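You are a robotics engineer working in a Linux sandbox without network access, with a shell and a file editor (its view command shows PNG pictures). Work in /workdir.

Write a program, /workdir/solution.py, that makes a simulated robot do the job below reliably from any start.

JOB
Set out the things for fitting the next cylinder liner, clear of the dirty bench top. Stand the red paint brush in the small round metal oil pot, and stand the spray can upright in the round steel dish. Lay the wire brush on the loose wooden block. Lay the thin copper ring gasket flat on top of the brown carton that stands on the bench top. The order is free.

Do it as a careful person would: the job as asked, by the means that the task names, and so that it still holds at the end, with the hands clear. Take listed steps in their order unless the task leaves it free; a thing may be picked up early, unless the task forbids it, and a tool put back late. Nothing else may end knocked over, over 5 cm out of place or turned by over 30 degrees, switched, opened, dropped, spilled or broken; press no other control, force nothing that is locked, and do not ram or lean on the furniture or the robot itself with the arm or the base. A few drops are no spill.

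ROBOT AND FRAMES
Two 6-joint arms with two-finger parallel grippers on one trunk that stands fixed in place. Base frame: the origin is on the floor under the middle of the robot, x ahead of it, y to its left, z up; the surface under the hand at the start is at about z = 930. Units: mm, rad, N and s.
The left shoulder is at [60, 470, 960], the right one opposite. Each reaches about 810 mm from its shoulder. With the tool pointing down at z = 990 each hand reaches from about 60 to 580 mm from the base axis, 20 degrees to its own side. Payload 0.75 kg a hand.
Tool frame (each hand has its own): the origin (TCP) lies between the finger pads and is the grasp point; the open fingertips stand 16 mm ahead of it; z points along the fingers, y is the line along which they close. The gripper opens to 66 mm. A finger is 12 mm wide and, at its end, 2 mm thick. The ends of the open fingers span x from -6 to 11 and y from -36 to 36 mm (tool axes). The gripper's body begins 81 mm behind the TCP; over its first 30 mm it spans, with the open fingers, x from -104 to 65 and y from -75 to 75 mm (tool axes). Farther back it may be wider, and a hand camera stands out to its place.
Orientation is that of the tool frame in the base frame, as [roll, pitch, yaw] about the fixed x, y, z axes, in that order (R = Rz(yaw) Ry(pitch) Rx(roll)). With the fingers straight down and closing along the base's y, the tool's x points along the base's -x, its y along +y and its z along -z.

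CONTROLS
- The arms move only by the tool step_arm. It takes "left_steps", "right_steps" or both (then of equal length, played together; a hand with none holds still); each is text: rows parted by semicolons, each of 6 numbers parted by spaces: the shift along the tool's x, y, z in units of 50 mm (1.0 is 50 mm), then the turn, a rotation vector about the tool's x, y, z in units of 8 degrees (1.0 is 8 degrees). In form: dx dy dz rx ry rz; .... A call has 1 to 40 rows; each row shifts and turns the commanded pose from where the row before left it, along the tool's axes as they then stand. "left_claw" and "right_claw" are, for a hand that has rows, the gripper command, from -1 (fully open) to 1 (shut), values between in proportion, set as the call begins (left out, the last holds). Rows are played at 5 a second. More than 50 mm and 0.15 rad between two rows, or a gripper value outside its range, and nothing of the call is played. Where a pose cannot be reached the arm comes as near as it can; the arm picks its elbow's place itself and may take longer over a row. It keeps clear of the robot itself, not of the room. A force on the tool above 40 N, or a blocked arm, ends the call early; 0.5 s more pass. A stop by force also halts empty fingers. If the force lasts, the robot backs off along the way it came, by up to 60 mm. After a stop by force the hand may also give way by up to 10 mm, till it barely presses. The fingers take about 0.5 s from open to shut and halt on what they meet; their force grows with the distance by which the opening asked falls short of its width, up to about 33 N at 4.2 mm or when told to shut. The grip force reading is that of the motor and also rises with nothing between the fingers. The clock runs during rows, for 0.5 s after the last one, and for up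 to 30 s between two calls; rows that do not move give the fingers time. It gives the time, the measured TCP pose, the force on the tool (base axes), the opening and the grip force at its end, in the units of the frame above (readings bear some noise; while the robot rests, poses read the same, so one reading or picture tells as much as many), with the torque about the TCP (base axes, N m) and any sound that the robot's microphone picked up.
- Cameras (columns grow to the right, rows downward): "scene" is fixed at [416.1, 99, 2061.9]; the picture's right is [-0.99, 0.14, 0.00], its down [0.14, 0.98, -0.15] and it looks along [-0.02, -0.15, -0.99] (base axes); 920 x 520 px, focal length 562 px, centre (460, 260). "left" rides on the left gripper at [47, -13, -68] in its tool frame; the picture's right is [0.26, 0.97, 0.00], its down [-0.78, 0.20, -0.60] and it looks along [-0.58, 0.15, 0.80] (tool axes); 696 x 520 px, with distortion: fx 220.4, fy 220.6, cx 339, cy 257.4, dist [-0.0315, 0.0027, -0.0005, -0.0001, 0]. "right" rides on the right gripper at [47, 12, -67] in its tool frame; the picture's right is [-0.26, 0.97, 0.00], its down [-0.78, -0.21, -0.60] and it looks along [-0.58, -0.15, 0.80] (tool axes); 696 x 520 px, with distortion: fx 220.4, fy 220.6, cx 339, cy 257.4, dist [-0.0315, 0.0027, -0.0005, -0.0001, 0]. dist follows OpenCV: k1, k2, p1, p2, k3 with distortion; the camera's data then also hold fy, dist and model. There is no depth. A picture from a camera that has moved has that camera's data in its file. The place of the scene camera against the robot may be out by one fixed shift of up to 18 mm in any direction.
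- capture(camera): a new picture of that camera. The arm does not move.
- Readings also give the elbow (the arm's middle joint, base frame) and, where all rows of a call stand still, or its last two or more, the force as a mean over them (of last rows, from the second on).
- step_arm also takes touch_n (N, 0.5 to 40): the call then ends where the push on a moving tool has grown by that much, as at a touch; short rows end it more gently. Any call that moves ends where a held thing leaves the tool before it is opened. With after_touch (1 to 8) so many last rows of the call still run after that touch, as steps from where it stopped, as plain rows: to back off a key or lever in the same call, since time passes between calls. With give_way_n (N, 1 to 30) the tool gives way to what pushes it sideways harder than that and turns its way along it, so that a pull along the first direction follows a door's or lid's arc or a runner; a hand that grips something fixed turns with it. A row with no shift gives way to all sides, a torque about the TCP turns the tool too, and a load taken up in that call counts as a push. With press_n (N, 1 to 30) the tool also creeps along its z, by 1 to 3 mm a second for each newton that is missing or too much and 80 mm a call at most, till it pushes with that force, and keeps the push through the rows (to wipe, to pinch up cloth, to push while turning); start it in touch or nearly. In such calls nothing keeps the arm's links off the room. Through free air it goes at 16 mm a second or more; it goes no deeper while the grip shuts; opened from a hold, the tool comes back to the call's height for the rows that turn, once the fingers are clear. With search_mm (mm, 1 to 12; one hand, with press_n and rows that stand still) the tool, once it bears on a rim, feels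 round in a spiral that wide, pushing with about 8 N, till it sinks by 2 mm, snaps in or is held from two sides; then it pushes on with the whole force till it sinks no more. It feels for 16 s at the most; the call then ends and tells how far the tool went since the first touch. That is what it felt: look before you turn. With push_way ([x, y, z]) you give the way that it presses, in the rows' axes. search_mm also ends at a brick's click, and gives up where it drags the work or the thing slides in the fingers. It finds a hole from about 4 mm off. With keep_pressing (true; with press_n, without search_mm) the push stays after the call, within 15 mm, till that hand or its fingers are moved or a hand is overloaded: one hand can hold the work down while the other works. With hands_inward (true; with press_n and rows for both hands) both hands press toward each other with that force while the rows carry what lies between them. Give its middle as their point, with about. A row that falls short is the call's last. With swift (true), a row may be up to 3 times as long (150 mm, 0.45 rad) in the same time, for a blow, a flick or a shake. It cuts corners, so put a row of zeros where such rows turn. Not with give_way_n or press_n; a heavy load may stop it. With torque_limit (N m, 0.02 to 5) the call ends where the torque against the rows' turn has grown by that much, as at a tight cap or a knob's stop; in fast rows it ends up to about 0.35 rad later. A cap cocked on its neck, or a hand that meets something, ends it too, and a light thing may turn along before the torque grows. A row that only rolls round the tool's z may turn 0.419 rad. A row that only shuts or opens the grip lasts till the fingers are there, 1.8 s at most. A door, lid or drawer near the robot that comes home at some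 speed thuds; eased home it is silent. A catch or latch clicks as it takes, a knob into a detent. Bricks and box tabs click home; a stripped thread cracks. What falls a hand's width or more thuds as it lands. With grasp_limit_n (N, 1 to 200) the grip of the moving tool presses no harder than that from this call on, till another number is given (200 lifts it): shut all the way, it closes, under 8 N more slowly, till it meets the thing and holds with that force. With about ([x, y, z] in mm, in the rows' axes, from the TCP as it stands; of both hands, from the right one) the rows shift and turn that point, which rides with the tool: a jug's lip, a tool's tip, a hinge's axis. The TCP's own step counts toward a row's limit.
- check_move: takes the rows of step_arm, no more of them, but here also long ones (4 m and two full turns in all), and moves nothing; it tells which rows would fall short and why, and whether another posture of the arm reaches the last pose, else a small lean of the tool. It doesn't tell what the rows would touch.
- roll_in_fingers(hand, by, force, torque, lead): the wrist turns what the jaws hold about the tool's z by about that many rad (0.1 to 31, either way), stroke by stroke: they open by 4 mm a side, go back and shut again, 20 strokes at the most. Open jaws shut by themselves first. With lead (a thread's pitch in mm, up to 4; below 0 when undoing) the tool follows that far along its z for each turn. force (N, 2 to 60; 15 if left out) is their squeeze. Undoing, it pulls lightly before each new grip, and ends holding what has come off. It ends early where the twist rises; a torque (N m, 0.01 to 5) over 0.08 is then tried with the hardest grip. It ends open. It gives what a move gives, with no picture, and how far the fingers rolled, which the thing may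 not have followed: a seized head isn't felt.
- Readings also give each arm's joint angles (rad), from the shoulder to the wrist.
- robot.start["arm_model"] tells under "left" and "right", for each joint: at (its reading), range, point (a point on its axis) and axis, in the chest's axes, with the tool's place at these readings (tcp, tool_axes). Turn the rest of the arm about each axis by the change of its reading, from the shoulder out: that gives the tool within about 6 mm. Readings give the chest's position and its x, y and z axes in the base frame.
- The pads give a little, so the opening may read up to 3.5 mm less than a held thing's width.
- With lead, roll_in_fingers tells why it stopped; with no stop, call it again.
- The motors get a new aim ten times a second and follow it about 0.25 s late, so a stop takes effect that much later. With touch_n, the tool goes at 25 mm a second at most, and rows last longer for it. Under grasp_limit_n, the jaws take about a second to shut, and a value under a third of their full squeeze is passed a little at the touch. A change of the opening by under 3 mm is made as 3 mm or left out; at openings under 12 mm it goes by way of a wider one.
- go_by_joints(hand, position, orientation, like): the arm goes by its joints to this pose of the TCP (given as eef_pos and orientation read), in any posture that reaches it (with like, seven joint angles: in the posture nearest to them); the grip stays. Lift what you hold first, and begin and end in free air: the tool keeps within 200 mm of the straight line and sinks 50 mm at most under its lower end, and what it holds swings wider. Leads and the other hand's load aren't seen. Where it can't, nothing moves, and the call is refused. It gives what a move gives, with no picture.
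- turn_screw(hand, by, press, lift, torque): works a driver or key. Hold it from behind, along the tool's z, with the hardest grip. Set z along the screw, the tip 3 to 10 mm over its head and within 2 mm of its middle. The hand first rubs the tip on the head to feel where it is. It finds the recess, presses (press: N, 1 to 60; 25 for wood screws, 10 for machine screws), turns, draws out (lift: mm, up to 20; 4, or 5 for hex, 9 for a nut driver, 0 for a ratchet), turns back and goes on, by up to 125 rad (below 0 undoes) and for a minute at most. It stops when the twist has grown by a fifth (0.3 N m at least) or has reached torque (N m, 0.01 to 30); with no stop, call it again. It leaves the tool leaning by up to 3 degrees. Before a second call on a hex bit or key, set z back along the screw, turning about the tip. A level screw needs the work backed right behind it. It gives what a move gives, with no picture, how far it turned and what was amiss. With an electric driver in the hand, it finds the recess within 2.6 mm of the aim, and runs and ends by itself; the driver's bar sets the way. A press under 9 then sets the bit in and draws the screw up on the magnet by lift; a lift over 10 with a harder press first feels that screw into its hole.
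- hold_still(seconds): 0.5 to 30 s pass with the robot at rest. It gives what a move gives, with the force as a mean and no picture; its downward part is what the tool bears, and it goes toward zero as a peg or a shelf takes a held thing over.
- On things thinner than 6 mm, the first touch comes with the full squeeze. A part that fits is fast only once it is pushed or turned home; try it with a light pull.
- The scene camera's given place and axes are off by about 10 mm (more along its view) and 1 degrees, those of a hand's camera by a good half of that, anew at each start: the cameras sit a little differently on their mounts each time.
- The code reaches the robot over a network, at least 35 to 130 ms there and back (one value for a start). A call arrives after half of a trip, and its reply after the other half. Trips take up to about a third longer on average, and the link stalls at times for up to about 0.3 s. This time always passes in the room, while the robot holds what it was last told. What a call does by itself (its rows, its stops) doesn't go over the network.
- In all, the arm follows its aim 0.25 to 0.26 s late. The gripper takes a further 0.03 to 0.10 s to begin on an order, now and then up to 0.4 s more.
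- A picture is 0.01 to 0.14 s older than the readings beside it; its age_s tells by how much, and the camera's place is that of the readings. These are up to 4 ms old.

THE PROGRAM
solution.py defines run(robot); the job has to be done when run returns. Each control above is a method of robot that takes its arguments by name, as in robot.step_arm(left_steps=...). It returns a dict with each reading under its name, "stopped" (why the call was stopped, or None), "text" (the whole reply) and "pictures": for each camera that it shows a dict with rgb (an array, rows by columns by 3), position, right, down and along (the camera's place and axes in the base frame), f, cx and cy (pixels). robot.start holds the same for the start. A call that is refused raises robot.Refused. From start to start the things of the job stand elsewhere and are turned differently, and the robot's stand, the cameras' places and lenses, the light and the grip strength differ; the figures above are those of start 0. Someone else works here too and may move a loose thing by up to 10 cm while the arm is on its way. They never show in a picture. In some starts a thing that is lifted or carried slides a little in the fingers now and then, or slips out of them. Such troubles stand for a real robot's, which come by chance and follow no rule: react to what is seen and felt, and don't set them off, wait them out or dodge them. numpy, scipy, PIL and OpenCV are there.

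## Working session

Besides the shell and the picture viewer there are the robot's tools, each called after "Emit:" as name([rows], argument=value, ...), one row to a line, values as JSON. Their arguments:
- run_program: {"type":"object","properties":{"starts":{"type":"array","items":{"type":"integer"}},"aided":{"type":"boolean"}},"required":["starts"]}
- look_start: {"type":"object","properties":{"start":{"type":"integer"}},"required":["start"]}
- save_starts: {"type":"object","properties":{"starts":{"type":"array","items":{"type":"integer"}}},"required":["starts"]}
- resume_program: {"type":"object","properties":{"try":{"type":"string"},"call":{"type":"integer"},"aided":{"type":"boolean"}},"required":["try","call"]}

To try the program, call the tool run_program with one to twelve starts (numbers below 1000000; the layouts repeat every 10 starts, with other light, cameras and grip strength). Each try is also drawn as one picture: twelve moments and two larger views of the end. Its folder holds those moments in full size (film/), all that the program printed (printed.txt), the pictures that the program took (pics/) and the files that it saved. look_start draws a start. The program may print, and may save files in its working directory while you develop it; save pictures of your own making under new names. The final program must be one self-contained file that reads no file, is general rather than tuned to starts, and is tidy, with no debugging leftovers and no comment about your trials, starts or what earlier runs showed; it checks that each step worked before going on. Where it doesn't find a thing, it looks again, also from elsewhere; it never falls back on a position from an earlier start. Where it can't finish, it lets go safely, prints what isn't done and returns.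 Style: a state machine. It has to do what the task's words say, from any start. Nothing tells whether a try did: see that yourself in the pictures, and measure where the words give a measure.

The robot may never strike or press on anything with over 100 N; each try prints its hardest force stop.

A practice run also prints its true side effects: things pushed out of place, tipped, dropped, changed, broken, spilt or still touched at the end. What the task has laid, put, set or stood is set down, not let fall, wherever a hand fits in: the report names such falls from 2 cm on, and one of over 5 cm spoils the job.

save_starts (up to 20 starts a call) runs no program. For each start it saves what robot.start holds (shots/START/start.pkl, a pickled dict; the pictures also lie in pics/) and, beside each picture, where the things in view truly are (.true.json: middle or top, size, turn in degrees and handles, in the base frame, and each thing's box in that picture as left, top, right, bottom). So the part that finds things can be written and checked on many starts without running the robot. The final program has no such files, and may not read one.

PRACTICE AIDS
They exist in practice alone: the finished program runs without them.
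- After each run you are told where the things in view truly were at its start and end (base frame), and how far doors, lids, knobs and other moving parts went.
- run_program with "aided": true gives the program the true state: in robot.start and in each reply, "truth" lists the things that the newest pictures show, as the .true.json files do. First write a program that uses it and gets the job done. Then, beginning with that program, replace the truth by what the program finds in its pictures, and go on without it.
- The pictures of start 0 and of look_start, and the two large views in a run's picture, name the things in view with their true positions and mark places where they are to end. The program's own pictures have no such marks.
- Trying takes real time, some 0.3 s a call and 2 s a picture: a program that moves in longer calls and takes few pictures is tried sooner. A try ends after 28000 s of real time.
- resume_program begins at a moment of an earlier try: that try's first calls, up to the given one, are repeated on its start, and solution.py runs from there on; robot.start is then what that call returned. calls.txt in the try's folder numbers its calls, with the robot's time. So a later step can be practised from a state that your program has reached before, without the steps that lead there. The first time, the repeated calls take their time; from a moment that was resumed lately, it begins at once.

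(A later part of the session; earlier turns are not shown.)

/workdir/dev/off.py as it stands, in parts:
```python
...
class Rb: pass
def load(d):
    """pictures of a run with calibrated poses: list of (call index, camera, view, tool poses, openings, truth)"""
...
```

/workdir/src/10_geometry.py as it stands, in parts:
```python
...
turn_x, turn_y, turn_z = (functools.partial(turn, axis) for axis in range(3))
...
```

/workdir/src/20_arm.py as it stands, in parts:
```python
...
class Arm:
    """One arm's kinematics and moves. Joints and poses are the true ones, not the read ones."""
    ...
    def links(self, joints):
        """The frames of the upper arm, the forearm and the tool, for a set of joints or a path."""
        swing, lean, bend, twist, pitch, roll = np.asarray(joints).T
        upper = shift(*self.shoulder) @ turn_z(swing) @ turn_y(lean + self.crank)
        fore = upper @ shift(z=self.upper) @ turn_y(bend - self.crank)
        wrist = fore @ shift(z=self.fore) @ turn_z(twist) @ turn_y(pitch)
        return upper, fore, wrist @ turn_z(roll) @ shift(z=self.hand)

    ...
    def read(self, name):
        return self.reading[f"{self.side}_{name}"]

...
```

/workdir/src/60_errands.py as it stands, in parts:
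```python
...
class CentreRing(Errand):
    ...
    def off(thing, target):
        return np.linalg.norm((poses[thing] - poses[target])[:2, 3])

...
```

View /workdir/dev/m0.png

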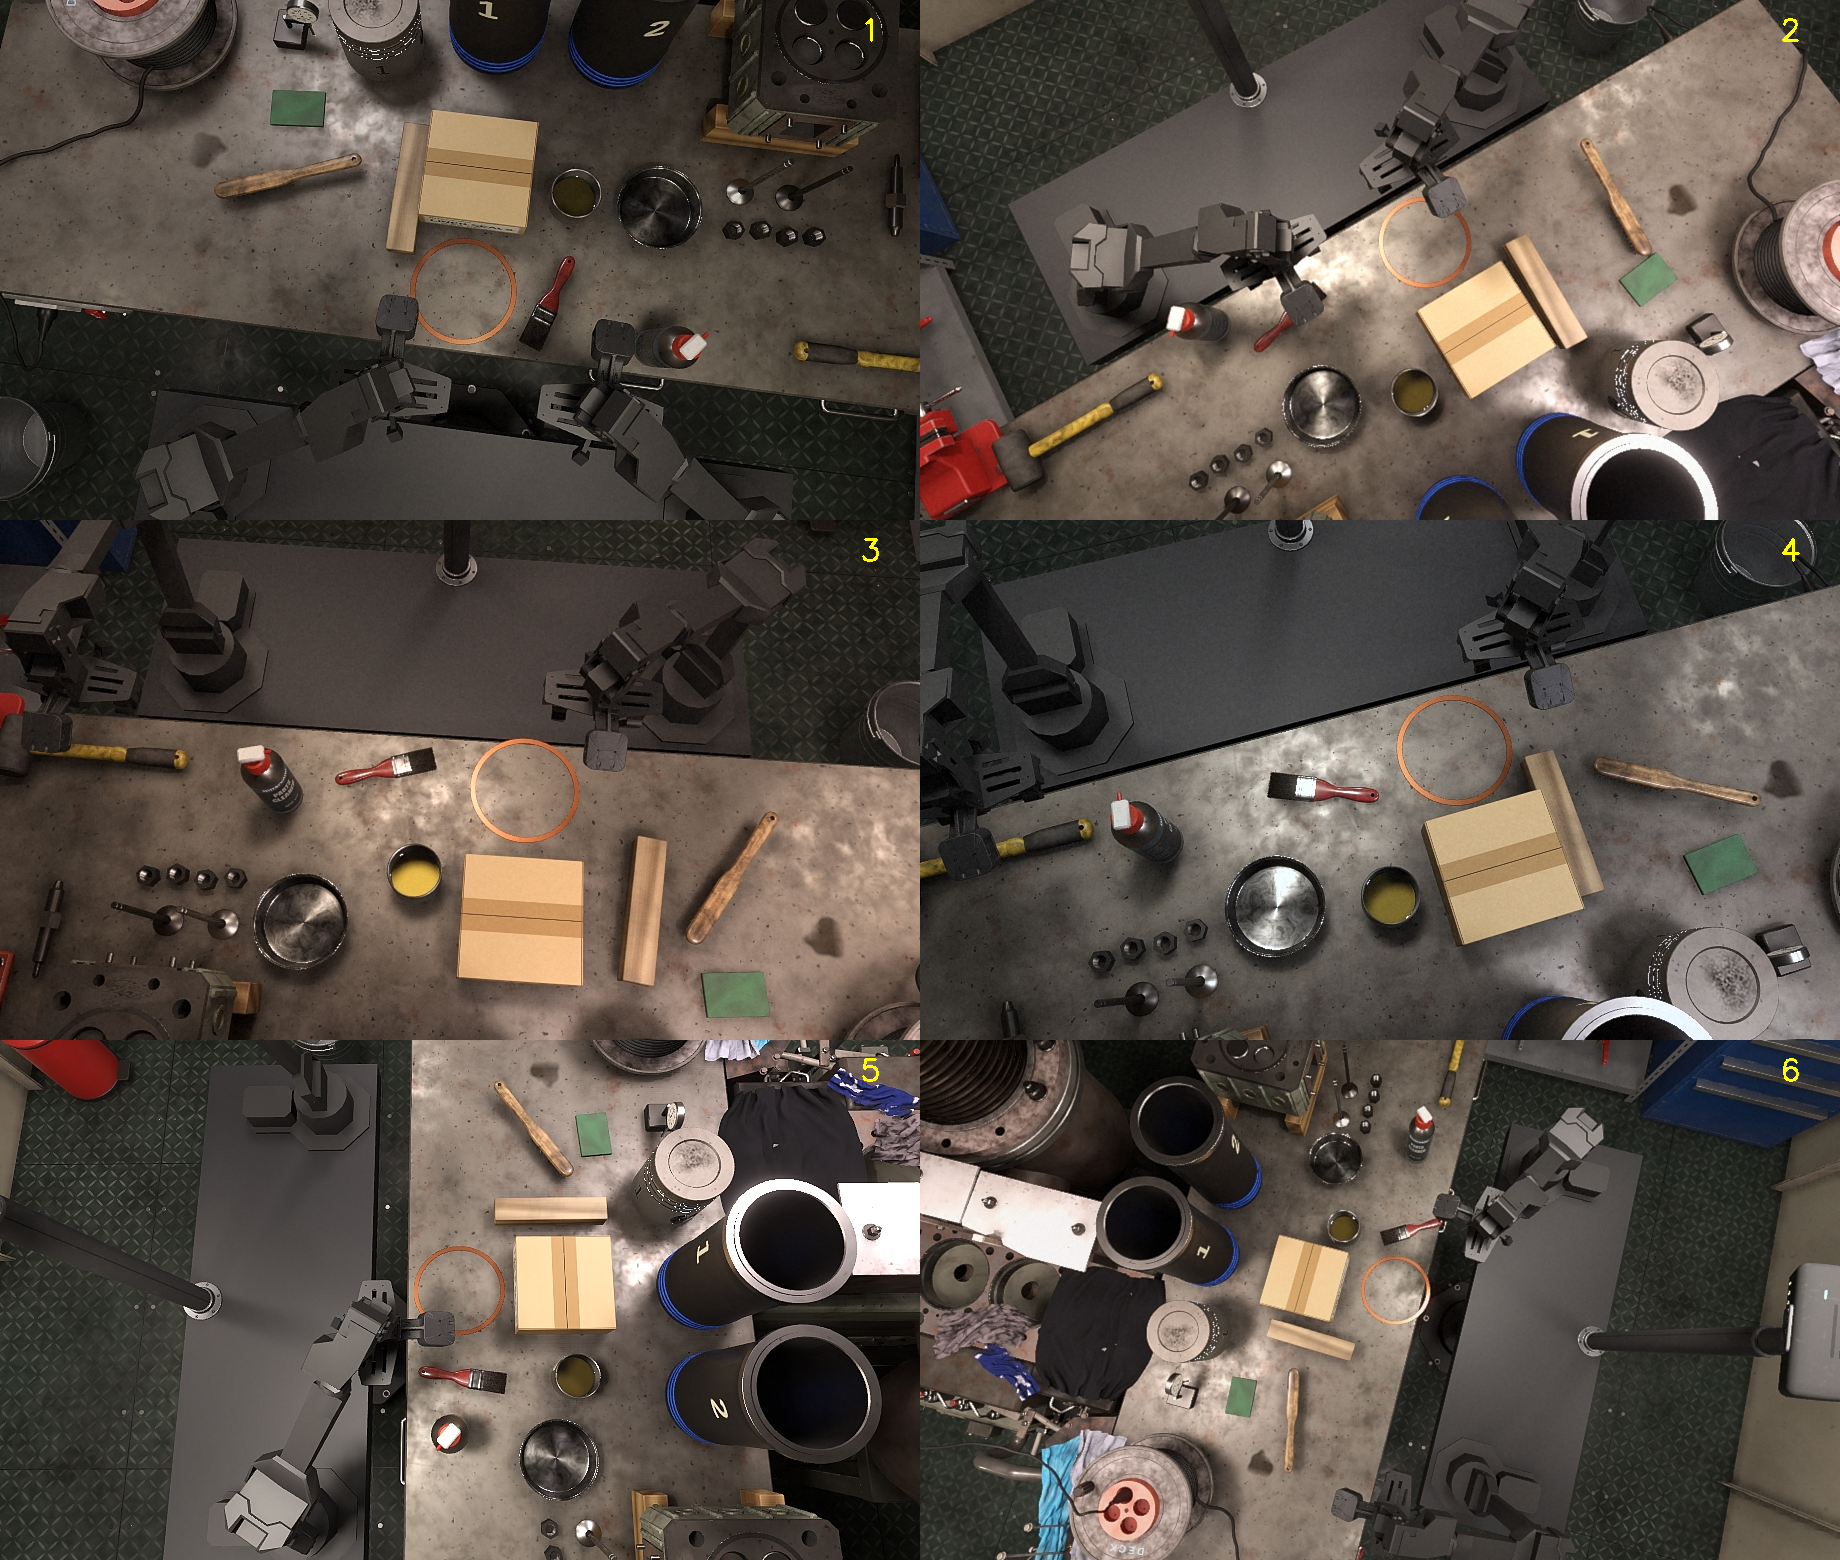

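View /workdir/dev/m1.png

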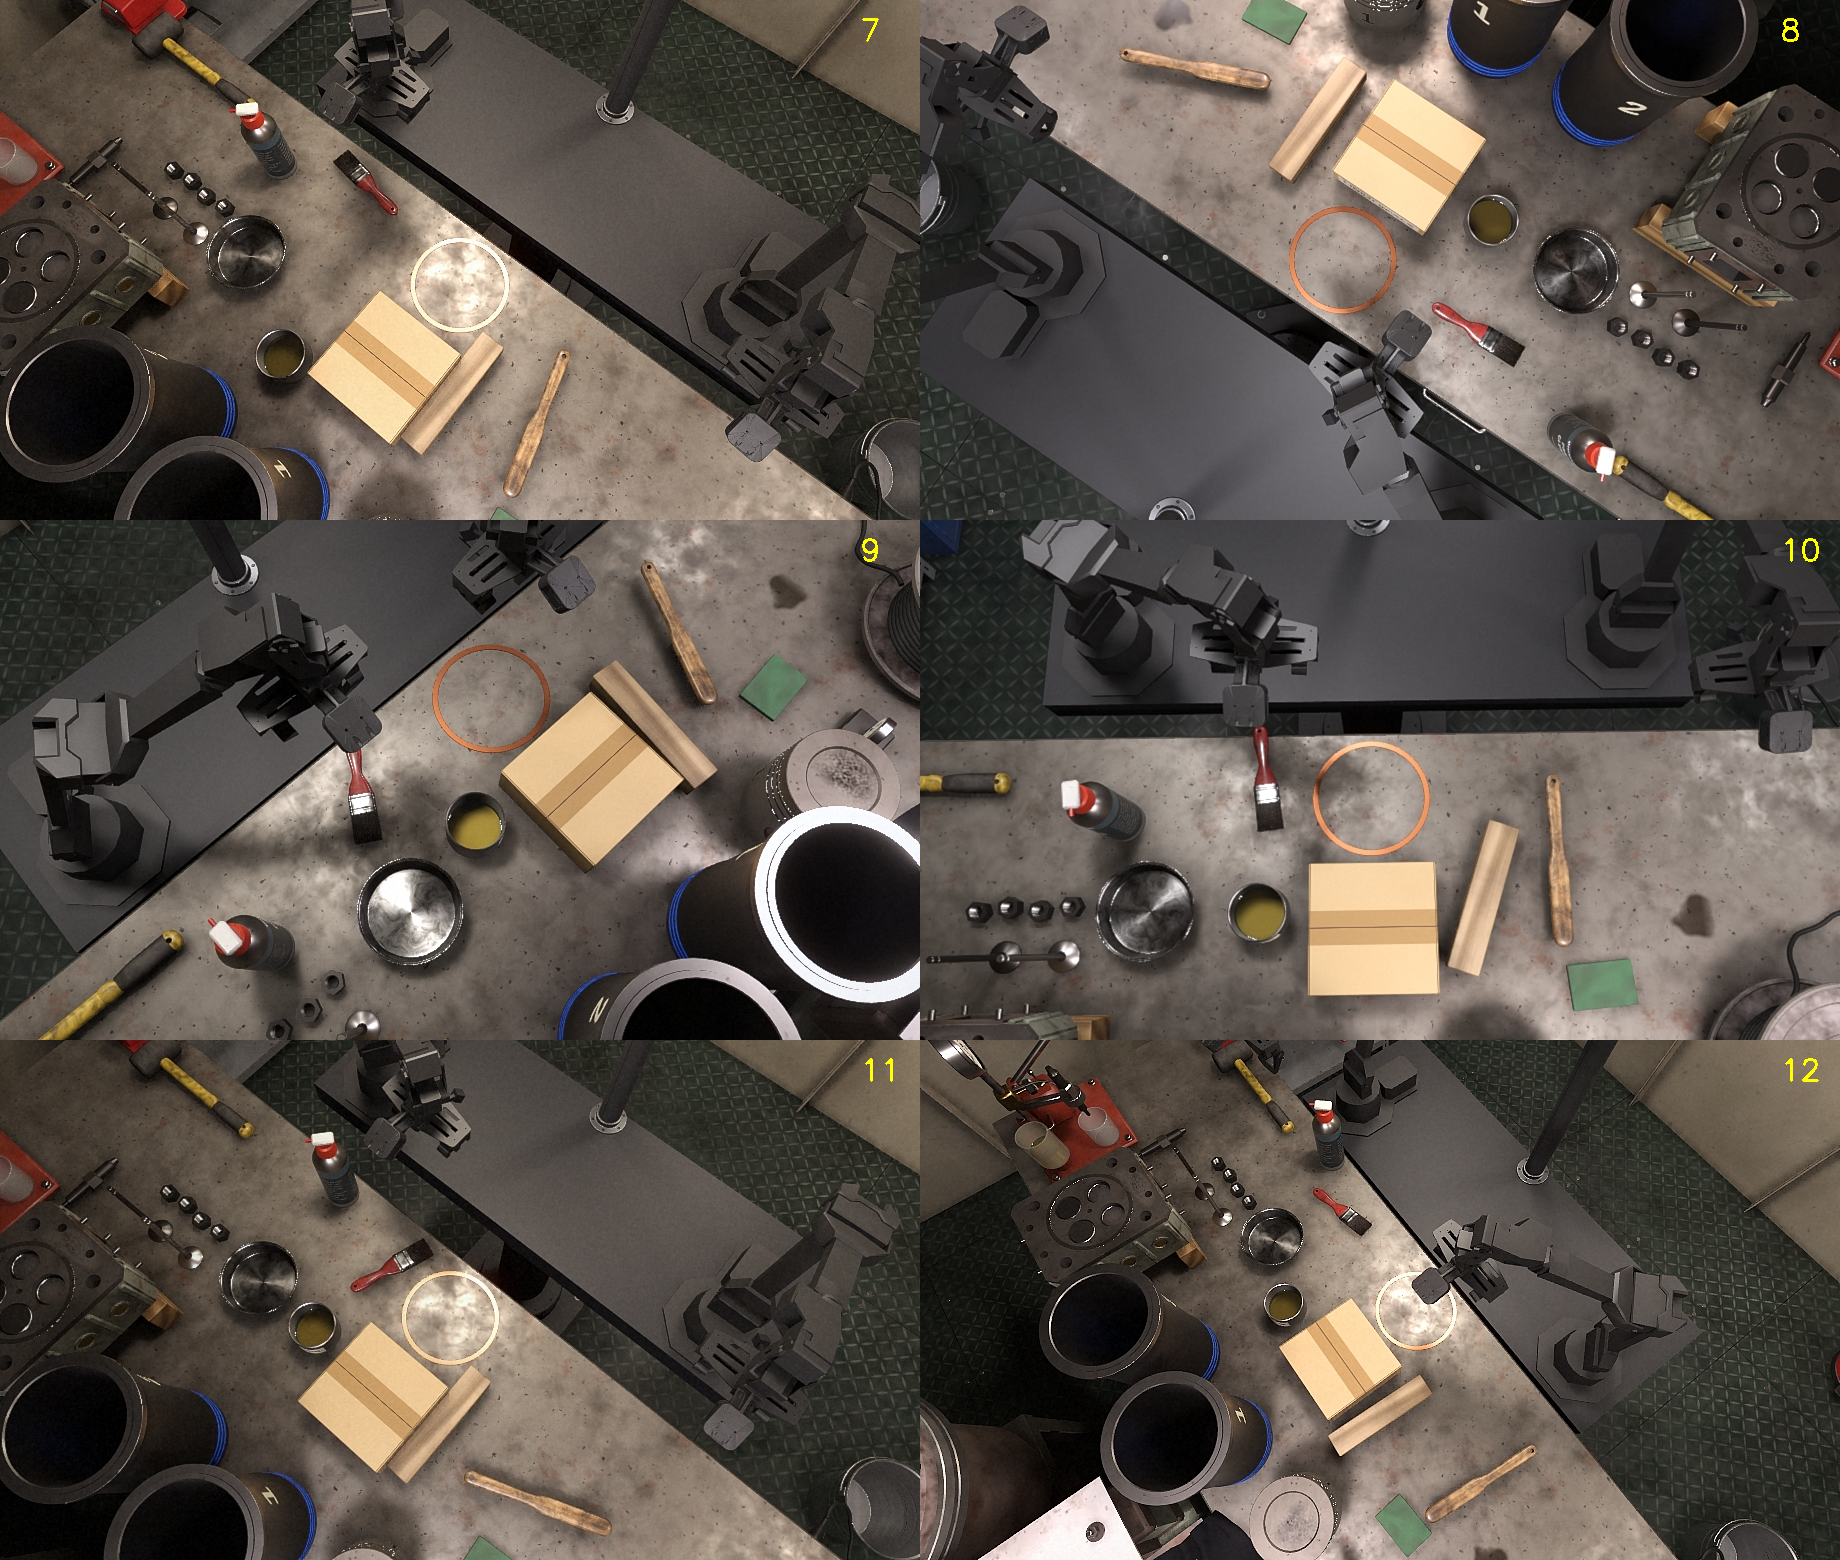

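```bash
cd /workdir && cut -c1-150 runs/007_start3/notes.txt | sed -n 30,150p
```

```text
   42 r 1 t 87.9 [ 251.   -95.8 1084.9] err [ 0.5 -0.1 -0.1] [-0.4 -0.3  0.1] F [-7.3, -11.8, -6.9] w 66.1 0.0  
   44 r 25 t 94.9 [ 155.9 -688.  1234. ] err [-2.1  1.1 -1. ] [ 0.8 -0.6  0.4] F [5.2, -8.7, 13.8] w 66.1 0.1  
== survey 44 NoneType right
== choose 45 NoneType right
== approach 45 StandCan right
   46 r 32 t 104.4 [ 280.6 -244.2 1153.5] err [-1.1  0.2 -0.4] [-0.4 -0.1  0.1] F [0.7, 1.9, 6.9] w 66.1 0.0  
    truth spray can [351.0, -263.0, 1029.0] 143.0 0 [930.0, 1129.0] 
== grasp 48 StandCan right
   49 r 9 t 107.0 [ 330.9 -257.8 1127.4] err [-0.8  0.  -0.2] [-0.6 -0.  -0. ] F [-1.6, 2.0, 7.4] w 66.1 0.0  
    truth spray can [351.0, -263.0, 1029.0] 143.0 0 [930.0, 1129.0] 
   52 r 6 t 109.0 [ 350.2 -263.8 1117.6] err [-0.4 -0.9  0. ] [-0.5  0.1  0. ] F [-2.2, 1.8, 6.4] w 66.1 0.1  
   53 r 3 t 110.8 [ 350.8 -264.  1117.8] err [ 0.2 -1.1  0.2] [-0.5 -0.3 -0.1] F [-0.3, 1.5, 7.2] w 37.6 24.5  
== carry 53 StandCan right
   54 r 35 t 118.5 [ 564.7 -197.1 1181.6] err [ 0.6  1.  -7.2] [-0.7  0.9 -0.1] F [-17.3, -12.8, -13.7] w 37.6 24.9  
    truth steel parts dish [564.0, -197.0, 951.0] 2.0 0 [930.0, 972.0] 
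== set_down 56 StandCan right
   57 r 5 t 120.2 [ 566.7 -196.7 1155.2] err [  2.6   1.3 -13.6] [-0.8  1.4  0.2] F [20.1, 16.9, 5.0] w 37.6 25.0  
   58 r 1 t 121.0 [ 563.3 -199.1 1166.2] err [-0.8 -1.1 -2.6] [-0.2  0.2 -0.4] F [2.7, 1.3, -11.4] w 37.6 24.5  
   59 r 1 t 121.9 [ 563.7 -198.1 1169.6] err [-0.4 -0.1  0.8] [-0.  -0.1 -0.1] F [4.4, 5.7, -7.9] w 37.6 24.6  
   60 r 6 t 123.7 [ 564.6 -199.7 1142.2] err [ 0.5 -1.7  2.4] [ 0.  -0.5 -0.5] F [14.9, 11.4, 4.0] w 37.6 24.6  
    truth spray can [564.0, -190.0, 1058.0] 158.0 5 [955.0, 1161.0] 
   63 r 6 t 125.6 [ 564.  -200.  1132.1] err [-0.1 -2.   2.3] [ 0.1 -0.5 -0.7] F [4.9, 3.9, 4.4] w 37.6 25.0  
    truth spray can [564.0, -191.0, 1048.0] 158.0 5 [945.0, 1151.0] 
== release 65 StandCan right
   66 r 3 t 128.0 [ 564.  -199.9 1132.1] err [-0.1 -1.9  2.2] [ 0.  -0.6 -0.7] F [1.0, 0.8, 1.5] w 66.1 0.0  
    truth spray can [563.0, -185.0, 1044.0] 158.0 2 [944.0, 1145.0] 
   69 r 11 t 131.0 [ 491.1 -200.4 1176.3] err [-1.4 -2.7 10.8] [ 0.6 -1.6 -0.7] F [13.9, 12.4, 5.1] w 66.1 0.1  
== survey 69 StandCan right
   70 r 26 t 136.8 [ 155.2 -687.1 1239.3] err [-2.8  1.9  4.3] [-0.3 -1.   0.3] F [0.5, 0.0, -2.2] w 66.1 0.0  
== choose 71 StandCan right
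== approach 71 StandPaintBrush right
   73 r 31 t 152.9 [ 305.6 -145.7 1013.6] err [-0.9 -0.6 -0.7] [-0.4 -0.5  0.5] F [1.3, 2.6, 7.4] w 44.1 0.1  
    truth paint brush [290.0, -91.0, 937.0] 107.0 0 [930.0, 943.0] [[305.0, -140.0, 936.0]]
== grasp 75 StandPaintBrush right
   76 r 8 t 155.3 [ 303.2 -134.7  967.5] err [ 0.3 -1.5 -0.5] [-0.4 -0.3  0.3] F [2.9, 2.1, 7.1] w 44.1 0.1  
   77 r 1 t 156.1 [ 303.1 -132.4  967.4] err [ 0.2  0.7 -0.5] [-0.1 -0.3  0.3] F [-9.7, -11.8, -3.5] w 44.1 0.0  
    truth paint brush [290.0, -91.0, 937.0] 107.0 0 [930.0, 943.0] [[305.0, -140.0, 936.0]]
   80 r 6 t 158.0 [ 301.6 -128.2  946.6] err [ 0.4 -0.5 -0.1] [ 0.  -0.3  0.3] F [1.9, 1.9, 6.5] w 44.1 0.1  
   81 r 3 t 159.4 [ 301.3 -128.6  945.4] err [ 0.1 -0.9 -1.4] [-0.  -0.2  0.3] F [-5.4, -5.5, 2.1] w 17.9 24.7  
== carry 81 StandPaintBrush right
   83 r 44 t 170.2 [ 491.5   -9.1 1137.5] err [-2.6  3.7  0.4] [-0.4 -0.7  0.5] F [-8.2, -8.7, -1.2] w 17.9 24.9  
    truth oil pot [476.0, -23.0, 960.0] -61.0 0 [930.0, 990.0] 
== set_down 85 StandPaintBrush right
   86 r 4 t 171.7 [ 491.5   -9.6 1128.1] err [-2.6  3.2 -4. ] [-0.2 -0.1  0.4] F [1.7, 4.1, 6.9] w 17.9 25.4  
   87 r 1 t 172.5 [ 494.2  -12.1 1128.2] err [ 0.   0.6 -3.9] [-0.5  0.1 -0. ] F [0.6, -1.6, -5.6] w 17.9 24.8  
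   88 r 1 t 173.3 [ 495.1  -13.4 1129.6] err [ 1.  -0.7 -2.5] [-0.4 -0.  -0.2] F [0.0, -2.5, -7.8] w 17.9 25.0  
   89 r 1 t 174.2 [ 494.2  -12.  1130.5] err [ 0.   0.8 -1.6] [0.2 0.3 0.1] F [-0.5, 2.6, -7.1] w 17.9 25.0  
   90 r 1 t 174.9 [ 495.6  -14.4 1132.8] err [ 1.5 -1.7  0.7] [-0.1 -0.3 -0.3] F [2.3, 2.5, -6.7] w 17.9 24.7  
   91 r 1 t 175.9 [ 492.6  -11.1 1134.2] err [-1.5  1.7  2.1] [ 0.3 -0.1  0.4] F [2.4, 2.0, -6.9] w 17.9 24.9  
   92 r 1 t 176.7 [ 493.8  -13.2 1132.8] err [-0.3 -0.5  0.7] [-0.  -0.1 -0.3] F [3.8, 4.6, 5.6] w 17.9 25.6  
   93 r 13 t 180.0 [ 495.3  -15.3 1071.3] err [ 1.2 -2.6  4.2] [ 0.5 -0.1 -0.1] F [0.4, 2.5, 4.7] w 17.9 25.2  
    truth paint brush [500.0, -8.0, 1035.0] -163.0 87 [947.0, 1124.0] [[503.0, -7.0, 1087.0]]
   96 r 8 t 182.4 [ 496.   -14.6 1061.6] err [ 1.9 -1.8  4.6] [ 0.4 -0.2 -0.1] F [0.7, 2.1, 5.9] w 17.9 24.7  
    truth paint brush [501.0, -8.0, 1027.0] -162.0 87 [938.0, 1115.0] [[503.0, -7.0, 1078.0]]
== release 98 StandPaintBrush right
   99 r 3 t 184.8 [ 496.1  -14.7 1061.2] err [ 1.9 -2.   4.1] [ 0.3 -0.1 -0.2] F [2.3, 1.5, 0.2] w 39.5 0.1  
    truth paint brush [505.0, -4.0, 1021.0] -147.0 82 [933.0, 1110.0] [[512.0, 0.0, 1072.0]]
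   102 r 10 t 187.5 [ 436.8  -46.2 1078.4] err [ 0.4 -0.1 -0.2] [ 0.4 -0.1 -0.3] F [11.8, 13.9, -0.7] w 39.5 0.0  
== survey 102 StandPaintBrush right
   103 r 31 t 196.1 [ 156.5 -687.3 1237.3] err [-1.5  1.7  2.3] [ 0.1 -1.   0.6] F [2.5, -2.4, -0.8] w 39.5 0.1  
== choose 104 StandPaintBrush right
== approach 104 LayWireBrush left
   105 l 18 t 200.7 [ 472.5  480.4 1037.4] err [-0.9  0.8 -0.6] [-0.5  0.2 -0.2] F [-2.7, 0.7, 3.1] w 47.9 0.1  
    truth wire brush [421.0, 489.0, 950.0] -33.0 0 [930.0, 970.0] [[357.0, 531.0, 963.0]]
== approach 107 LayWireBrush left
   108 l 4 t 202.4 [ 449.1  471.3 1038. ] err [ 0.5  0.2 -0. ] [-0.3 -0.2  0.4] F [17.9, 0.9, 6.0] w 47.9 0.0  
    truth wire brush [383.0, 476.0, 950.0] -31.0 0 [930.0, 970.0] [[318.0, 515.0, 963.0]]
== approach 110 LayWireBrush left
   111 l 4 t 204.0 [ 412.   459.4 1038.5] err [0.7 0.4 0.5] [-0.4 -0.2  0.3] F [17.0, 0.2, 5.8] w 47.9 0.0  
    truth wire brush [383.0, 476.0, 950.0] -31.0 0 [930.0, 970.0] [[318.0, 515.0, 963.0]]
== grasp 113 LayWireBrush left
   114 l 8 t 206.4 [410.7 458.8 991.6] err [-0.6 -0.2  1.6] [-0.5 -0.2  0.4] F [3.3, 0.3, 7.9] w 47.9 0.1  
   115 l 1 t 207.2 [411.1 458.4 988.9] err [-0.2 -0.6 -1.1] [-0.1  0.1 -0. ] F [0.6, 0.6, 5.2] w 47.9 0.0  
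    truth wire brush [383.0, 476.0, 950.0] -31.0 0 [930.0, 970.0] [[318.0, 515.0, 963.0]]
   118 l 6 t 209.1 [411.4 457.8 967.2] err [ 0.1 -1.2 -0.8] [-0.1 -0.1 -0. ] F [2.0, 1.1, 7.4] w 47.9 0.0  
   119 l 3 t 210.5 [411.4 457.8 966.8] err [ 0.1 -1.2 -1.2] [ 0. -0. -0.] F [0.0, 0.2, 7.4] w 29.3 25.3  
== carry 119 LayWireBrush left
   120 l 28 t 216.7 [ 526.   348.3 1034.2] err [-0.5  0.5 -2.6] [ 0.3  0.6 -0. ] F [-23.1, 7.0, -11.9] w 29.3 24.8  
    truth wooden block [508.0, 351.0, 950.0] -7.0 0 [930.0, 970.0] 
== set_down 122 LayWireBrush left
   123 l 5 t 218.5 [ 526.8  346.3 1011.3] err [ 0.3 -1.4 -5.5] [ 0.3  0.4 -0.2] F [26.3, -7.4, 6.1] w 29.3 24.8  
   124 l 1 t 219.4 [ 526.3  347.6 1016.9] err [-0.2 -0.1  0.1] [ 0.1 -0.1  0.2] F [1.6, -1.7, -8.7] w 29.3 24.8  
   125 l 4 t 220.8 [ 525.9  347.2 1015. ] err [-0.6 -0.5  0.2] [-0.2 -0.2  0.3] F [7.9, -3.9, -3.0] w 29.3 25.5  
    truth wire brush [493.0, 352.0, 999.0] -7.0 1 [977.0, 1020.0] [[417.0, 361.0, 1011.0]]
   128 l 6 t 222.8 [ 526.3  347.4 1008.3] err [-0.1 -0.3  3.5] [-0.1 -0.4  0.3] F [21.3, -5.0, 5.7] w 29.3 25.5  
    truth wire brush [493.0, 352.0, 992.0] -7.0 1 [970.0, 1014.0] [[417.0, 361.0, 1004.0]]
== release 130 LayWireBrush left
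   131 l 3 t 224.3 [ 526.2  347.1 1005.5] err [-0.2 -0.6  0.7] [-0.2 -0.4  0.2] F [22.7, -6.8, 6.5] w 39.1 0.0  
    truth wire brush [492.0, 346.0, 990.0] -4.0 0 [970.0, 1010.0] [[416.0, 351.0, 1003.0]]
   134 l 10 t 227.1 [ 524.6  347.1 1078.7] err [-1.8 -0.6  3.8] [-0.4 -0.3  0.2] F [-24.6, 6.5, -13.6] w 39.1 0.0  
== survey 134 LayWireBrush left
   135 l 21 t 232.1 [ 153.7  684.2 1234.4] err [-4.4 -4.8 -0.6] [-0.8 -0.9 -0.5] F [0.3, -1.9, -1.7] w 39.1 0.0  
== choose 136 LayWireBrush left
== approach 136 DrawRingOut left
   137 l 26 t 238.2 [ 217.2  150.2 1016.6] err [-0.8 -0.8  2.6] [-0.4 -0.4  0.3] F [1.5, -1.0, 7.1] w 30.0 0.1  
    truth copper gasket [309.0, 154.0, 931.0] 10.0 0 [930.0, 932.0] 
== grasp 139 DrawRingOut left
   140 l 8 t 240.6 [217.6 149.8 968.8] err [-0.4 -1.2  2.8] [-0.2 -0.3 -0.1] F [1.2, -2.2, 6.7] w 30.0 0.1  
   141 l 1 t 241.3 [217.7 150.2 965.6] err [-0.3 -0.8 -0.4] [-0.2 -0.3 -0.1] F [0.8, -2.9, 7.5] w 30.0 0.2  
    truth copper gasket [309.0, 154.0, 931.0] 10.0 0 [930.0, 932.0] 
   144 l 6 t 243.3 [218.1 151.2 944.8] err [0.1 0.2 0.8] [-0.2 -0.3 -0. ] F [0.9, -2.1, 12.8] w 30.0 0.0  
   145 l 3 t 244.7 [220.8 151.5 944.9] err [2.8 0.5 0.9] [-0.3 -0.4  0.3] F [1.3, -0.3, 8.0] w 8.0 25.2  
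== carry 145 DrawRingOut left
   146 l 7 t 246.7 [187.2 150.6 946.6] err [ 1.5 -0.1 -2.3] [ 0.3 -0.3  0.2] F [6.7, -14.8, -0.1] w 8.0 25.5  
== set_down 146 DrawRingOut left
   147 l 4 t 248.1 [186.9 150.1 944.7] err [ 1.2 -0.5 -0.2] [ 0.  -0.7  0.3] F [1.3, -0.1, 6.0] w 8.0 24.7  
    truth copper gasket [276.0, 150.0, 931.0] 8.0 0 [930.0, 932.0] 
== release 149 DrawRingOut left
   150 l 3 t 250.5 [187.3 150.  944.6] err [ 1.5 -0.6 -0.3] [ 0.  -0.8  0.4] F [0.4, -1.6, 1.9] w 30.0 0.2  
    truth copper gasket [276.0, 150.0, 931.0] 8.0 0 [930.0, 932.0] 
   153 l 10 t 253.2 [ 185.3  151.  1013.1] err [ 0.1 -0.1 -1.8] [ 0.5 -0.4  0.3] F [-0.4, 1.2, -9.3] w 30.0 0.1  
== survey 153 DrawRingOut left
   154 l 26 t 259.2 [ 154.7  683.9 1238.6] err [-3.4 -5.2  3.6] [ 0.1 -1.4  0. ] F [-2.1, -6.6, -11.2] w 30.0 0.0  
== choose 155 DrawRingOut left
== approach 155 LayRing left
   157 l 33 t 271.6 [139.1 145.2 931.8] err [ 3.1 -1.8  0.8] [-0.4 -0.6 -0. ] F [-1.8, -5.3, 4.0] w 36.1 0.1  
    truth copper gasket [276.0, 150.0, 931.0] 8.0 0 [930.0, 932.0] 
== grasp 159 LayRing left
   160 l 5 t 273.4 [162.1 145.3 930.5] err [ 3.1 -1.7 -0.5] [ 0.1 -0.6  0.1] F [-5.2, -12.4, -9.7] w 36.1 0.0  
   161 l 1 t 274.1 [161.5 147.1 931.8] err [2.5 0.1 0.8] [-0.2 -0.3  0.4] F [-2.8, -13.4, -10.3] w 36.1 0.0  
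   162 l 1 t 274.9 [159.4 147.2 930.9] err [ 0.4  0.2 -0.1] [-0.3  0.1  0.1] F [-2.5, -12.1, -9.1] w 36.1 0.1  
```

```bash
cd /workdir && cat > dev/fr2.py <<'E'
exec(open('/workdir/dev/off.py').read())
rows=[]
for d in sys.argv[1:]:
    d=glob.glob('/workdir/runs/'+d+'*')[0]
    L=pickle.load(open(d+'/log.pkl','rb')); r=Rb(); r.start=L[0][2]; A={s:Arm(r,s) for s in('left','right')}; prev={}
    for i,(n,k,rep) in enumerate(L):
        m=rep.get('model')
        if not m: continue
        a=A[m['side']]; q=m['read']; p=prev.get(m['side'],q); prev[m['side']]=q
        up,fore,tool=a.links(q); w=tool@[0,0,-a.hand,1]; rad=turn_z(q[0])[:3,0]
        wd=rep[m['side']+'_grip_width']; held=rep[m['side']+'_grasp_force']>10
        rows.append(dict(d=d[-6:],i=i,side=m['side'],lag=np.degrees(m['aim']-q),mv=np.degrees(q-p),trend=m['trend'],rw=(w[:3]-a.shoulder)@rad,rt=(tool[:3,3]-a.shoulder)@rad,re=(fore[:3,3]-a.shoulder)@rad,held=rep['mark'][1] if held else '',mark=rep['mark'],q=q))
import collections
for j in range(6):
  for sg in (1,-1):
    S=[r for r in rows if r['trend'][j]*sg>0.99 and r['mv'][j]*sg>0.3 and r['held'] in('','StandPaintBrush','LayRing')]
    y=np.array([r['lag'][j] for r in S]); X=np.array([[1,r['rw']/400,r['re']/400,(r['rt']-r['rw'])/400] for r in S])
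    c=least_squares(lambda c:X@c-y,np.zeros(4),loss='soft_l1',f_scale=0.1).x; e=X@c-y
    print(j,sg,len(S),'coef',c,'mad',np.median(abs(e)).round(3),'p90',np.percentile(abs(e),90).round(2),'by run',[np.median([x for x,r in zip(e,S) if r['d']==d and r['side']==s] or [9]).round(2) for d in sorted({r['d'] for r in rows}) for s in('left','right')])
    if j in(1,2,3,4):
      for h in('StandCan','LayWireBrush'):
        print('     ',h,[(int(r['rt']),int(r['rt']-r['re']),round(float(r['lag'][j]-c@[1,r['rw']/400,r['re']/400,(r['rt']-r['rw'])/400]),2)) for r in rows if r['held']==h and r['trend'][j]*sg>0.99 and r['mv'][j]*sg>0.2])
E
python3 dev/fr2.py 006_start0 007_start3 007_start4 | sed 's/np.float64//g'
```

```text
Traceback (most recent call last):
  File "/workdir/dev/fr2.py", line 9, in <module>
    a=A[m['side']]; q=m['read']; p=prev.get(m['side'],q); prev[m['side']]=q
        ~^^^^^^^^
TypeError: tuple indices must be integers or slices, not str
```

```bash
cd /workdir && python3 dev/fr2.py 007_start3 007_start4 | sed 's/np.float64//g'
```

```text
0 1 62 coef [-3.54  4.29 -0.83 -2.11] mad 0.241 p90 0.5 by run [(0.11), (0.05), (-0.11), (-0.15)]
0 -1 63 coef [ 0.55 -0.66 -0.83  0.29] mad 0.274 p90 0.81 by run [(0.15), (-0.31), (-0.16), (0.16)]
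1 1 85 coef [-0.9   1.66 -1.36 -1.02] mad 0.157 p90 0.41 by run [(0.0), (0.06), (-0.06), (0.19)]
      StandCan [(559, 431, -0.44), (506, 422, -0.13)]
      LayWireBrush [(480, 296, -0.33), (504, 302, -0.35)]
1 -1 63 coef [ 0.22 -1.59 -1.62 -0.64] mad 0.209 p90 0.67 by run [(-0.06), (0.33), (-0.06), (0.07)]
      StandCan [(556, 433, -0.41), (507, 425, -0.53)]
      LayWireBrush [(480, 300, 0.48), (480, 301, 0.66)]
2 1 102 coef [ 0.67 -0.7   1.09 -0.17] mad 0.195 p90 0.68 by run [(-0.09), (-0.0), (0.12), (0.11)]
      StandCan [(561, 433, -0.35), (557, 434, -0.2), (556, 433, -0.29), (508, 424, -0.45), (506, 424, -0.49), (506, 424, -0.33)]
      LayWireBrush [(481, 298, -0.17), (480, 301, -0.4), (480, 301, 0.17), (420, 295, -0.4), (504, 302, -0.31), (503, 303, -1.16), (503, 303, 0.19)]
2 -1 63 coef [-0.77  0.01  0.5   0.06] mad 0.188 p90 0.87 by run [(0.05), (-0.3), (0.03), (-0.01)]
      StandCan [(559, 431, -0.22), (557, 435, -0.53), (506, 422, -1.02), (507, 425, -0.61)]
      LayWireBrush [(480, 296, -0.17), (504, 302, -0.28)]
3 1 77 coef [-2.81  4.16 -2.18 -2.2 ] mad 0.278 p90 0.74 by run [(0.1), (-0.38), (0.0), (-0.03)]
      StandCan [(559, 431, -0.07), (506, 422, 0.63)]
      LayWireBrush []
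3 -1 55 coef [ 2.78 -3.84  1.18  3.49] mad 0.34 p90 0.99 by run [(0.57), (-0.1), (-0.15), (0.21)]
      StandCan [(304, 321, -0.1), (561, 433, -1.09), (556, 433, -0.77), (557, 434, -0.28), (556, 433, -0.31), (508, 424, -0.73), (506, 424, -0.93), (506, 424, -0.93)]
      LayWireBrush [(480, 301, 1.59), (504, 302, 1.81)]
4 1 67 coef [-0.22  0.78 -1.09 -0.59] mad 0.21 p90 0.46 by run [(-0.06), (0.16), (-0.01), (0.44)]
      StandCan [(556, 433, -0.11), (508, 424, -0.2)]
      LayWireBrush [(480, 296, -0.2), (504, 302, 0.22)]
4 -1 100 coef [-1.01  0.97 -0.79 -0.27] mad 0.128 p90 0.39 by run [(0.01), (-0.06), (0.03), (0.35)]
      StandCan [(559, 431, -0.44), (561, 433, 0.2), (557, 435, -0.08), (557, 434, -0.3), (556, 433, -0.45), (269, 306, -0.1), (506, 422, -0.41), (508, 424, -0.07), (506, 424, -0.45), (506, 424, -0.39)]
      LayWireBrush [(481, 298, 0.09), (480, 301, 0.24), (480, 301, -0.21), (420, 295, 0.08), (504, 302, 0.2), (503, 303, 1.06), (503, 303, -0.17)]
5 1 67 coef [-1.38  1.42  1.18 -1.34] mad 0.386 p90 0.88 by run [(-0.51), (0.05), (0.13), (0.09)]
5 -1 68 coef [ 1.85 -2.65  1.75  0.99] mad 0.25 p90 0.75 by run [(0.05), (0.05), (-0.02), (0.07)]
```

```bash
cd /workdir && cat >> dev/fr2.py <<'E'
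for r in rows[14:50]: print(r['i'],r['mark'][0][:5],r['lag'],r['mv'].round(1),r['trend'],int(r['rw']))
E
python3 dev/fr2.py 007_start3 | tail -36
```

```text
21 prepa [-0.32  0.27 -0.34  0.38  0.24 -0.06] [-13.8  15.1 -28.6  38.8  39.9 -62.2] [-1.  1. -1.  1.  1. -1.] 418
22 prepa [-0.28  0.24 -0.19  0.26  0.05  0.07] [-0.   0.  -0.2  0.1  0.2 -0.1] [-1.  1. -1.  1.  1. -1.] 418
24 prepa [-1.71 -0.18 -0.62  1.51  0.25 -1.08] [ 96.3 -35.6  10.8  -1.2  11.    1.1] [ 1. -1.  1.  1.  1. -1.] 185
26 prepa [-0.51  0.02 -0.36  0.67 -0.2  -0.32] [130.5  23.8 -12.7  -1.4   4.8   0.8] [ 1.   1.  -1.  -0.4  1.   1. ] 340
27 prepa [-0.48 -0.02 -0.31  0.67 -0.2  -0.3 ] [-0.  0. -0. -0.  0. -0.] [ 1.   1.  -1.  -0.4  1.   1. ] 341
29 prepa [-0.26  0.17  0.3   0.75 -0.36  0.27] [ -0.9   1.   15.8   3.1 -16.3  76.9] [ 1.   1.   1.  -0.4 -1.   1. ] 369
30 prepa [-0.26  0.18  0.23  0.75 -0.3   0.22] [-0.  -0.   0.1  0.  -0.1  0.1] [ 1.   1.   1.  -0.4 -1.   1. ] 369
32 prepa [-0.19  0.01 -0.53  0.58 -0.18 -0.66] [  -0.4    3.9   -3.2    0.6   -1.2 -159.9] [ 1.   1.  -1.  -0.4 -1.  -1. ] 390
33 prepa [-0.18 -0.03 -0.46  0.58 -0.23 -0.37] [-0.   0.  -0.1 -0.   0.  -0.3] [ 1.   1.  -1.  -0.4 -1.  -1. ] 390
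35 prepa [-0.16 -1.73  0.53  0.89 -0.52 -0.01] [-14.2 -11.2  23.4  39.5 -38.3  17.7] [-1. -1.  1.  1. -1.  1.] 332
36 prepa [-0.12 -1.7   0.46  0.76 -0.42 -0.04] [-0.  -0.   0.1  0.1 -0.1  0. ] [-1. -1.  1.  1. -1.  1.] 332
38 prepa [-0.    0.07 -0.72  0.01 -0.15  0.16] [ 27.9   1.6  -2.8 -77.7   1.1 124.3] [ 1.  1. -1. -1.  1.  1.] 341
39 prepa [-0.05 -0.06 -0.4  -0.04 -0.33  0.24] [ 0.   0.1 -0.3  0.   0.2 -0.1] [ 1.  1. -1. -1.  1.  1.] 341
41 prepa [-0.38  0.07 -0.56  0.87  0.14 -0.51] [-13.8  15.3 -28.9  38.3  39.9 -61.9] [-1.  1. -1.  1.  1. -1.] 417
42 prepa [-0.31  0.01 -0.47  0.69  0.08 -0.3 ] [-0.1  0.1 -0.1  0.2  0.1 -0.2] [-1.  1. -1.  1.  1. -1.] 417
44 prepa [ 1.25 -0.94  0.15 -1.08 -0.08  0.76] [-130.5  -34.9    9.6    1.8   11.3   -1.1] [-1. -1.  1.  1.  1. -1.] 186
46 appro [-0.12  0.21  0.22 -0.11 -0.62  0.4 ] [147.2   6.7  31.4 -64.3 -17.6  96.6] [ 1.  1.  1. -1. -1.  1.] 274
49 grasp [-0.4   0.16  0.33 -0.13 -0.73 -0.1 ] [-10.8   0.7   4.3  -1.2 -11.7  -0.4] [-1.    1.    1.   -1.   -1.   -0.97] 275
52 grasp [-0.22  0.36  0.24 -0.24 -0.53  0.54] [-4.2  0.7  1.2 -0.6 -4.6 -0.1] [-1.    1.    1.   -1.   -1.    0.49] 277
53 grasp [-0.21  0.29  0.11  0.2  -0.53  0.14] [-0.   0.1  0.1 -0.4 -0.   0.4] [-1.    1.    1.   -1.   -1.    0.49] 277
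54 carry [-0.25 -0.35 -0.81  0.1  -0.77 -0.1 ] [-24.9  27.9 -46.2  18.  -24.  -41.7] [-1.  1. -1.  1. -1. -1.] 425
57 set_d [ 0.02 -2.6  -0.14 -0.86 -0.12  0.85] [-0.3 -0.   4.8 -2.1 -3.3  3.7] [-1. -1.  1. -1. -1.  1.] 427
58 set_d [ 0.08 -2.58 -1.09 -0.5  -0.03  0.29] [ 0.3 -1.  -0.1 -0.9  0.6  1.1] [ 1. -1. -1. -1.  1.  1.] 422
59 set_d [-0.25 -2.54 -1.12 -0.07 -0.41 -0.03] [-0.  -0.  -0.4  0.1 -0.3 -0.4] [-1. -1. -1.  1. -1. -1.] 421
60 set_d [-0.2  -2.02  0.01 -0.01 -0.62  0.03] [-0.  -0.1  5.6 -4.6 -3.2  6.6] [-1.   -0.43  1.   -1.   -1.    1.  ] 422
63 set_d [-0.24 -0.61 -0.08 -0.04 -0.77 -0.06] [ 0.   0.   1.9 -1.5 -0.9  2.2] [-1.  1.  1. -1. -1.  1.] 421
66 relea [-0.29 -0.63 -0.14  0.23 -0.77 -0.29] [ 0.1  0.   0.1 -0.3  0.   0.2] [-1.  1.  1. -1. -1.  1.] 421
69 relea [-0.1  -1.76  0.22  0.61 -0.18 -0.37] [  7.3 -11.    6.7  -1.2   7.9   1.7] [ 1. -1.  1. -1.  1.  1.] 366
70 surve [ 1.26 -0.56 -0.21 -0.98  0.07  0.67] [-114.7  -24.5  -10.1   58.9   57.1  -69.9] [-1. -1. -1.  1.  1. -1.] 181
73 appro [-0.16  0.35  0.12  0.92 -0.24  0.4 ] [114.1  27.1  17.   11.7 -36.2 117.5] [ 1.  1.  1.  1. -1.  1.] 377
76 grasp [ 0.16  0.27  0.24  0.73 -0.42 -0.18] [ 1.3  3.2  4.9  0.7 -8.1 -0.6] [ 1.  1.  1.  1. -1. -1.] 384
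77 grasp [ 0.03  0.11 -0.65  0.95 -0.16 -0.2 ] [ 0.1  0.2 -0.2  0.2 -0.3  0. ] [ 1.  1. -1.  1. -1. -1.] 384
80 grasp [ 0.2   0.29  0.21  0.86 -0.16 -0.02] [ 0.5  1.6  2.   0.4 -3.7 -0.4] [ 1.  1.  1.  1. -1. -1.] 387
81 grasp [ 0.24  0.23  0.04  0.77 -0.06  0.12] [-0.   0.1  0.2  0.1 -0.1 -0.1] [ 1.  1.  1.  1. -1. -1.] 387
83 carry [-0.27  0.01 -0.65  1.32 -0.23 -0.77] [  5.    9.3 -25.2 -74.1 -35.7 -52. ] [ 1.  1. -1. -1. -1. -1.] 450
86 set_d [-0.19 -0.05 -0.06  1.14 -0.09 -0.51] [-0.1  0.2  1.3 -1.4 -0.6  2.2] [ 1.  1.  1. -1. -1.  1.] 450
```

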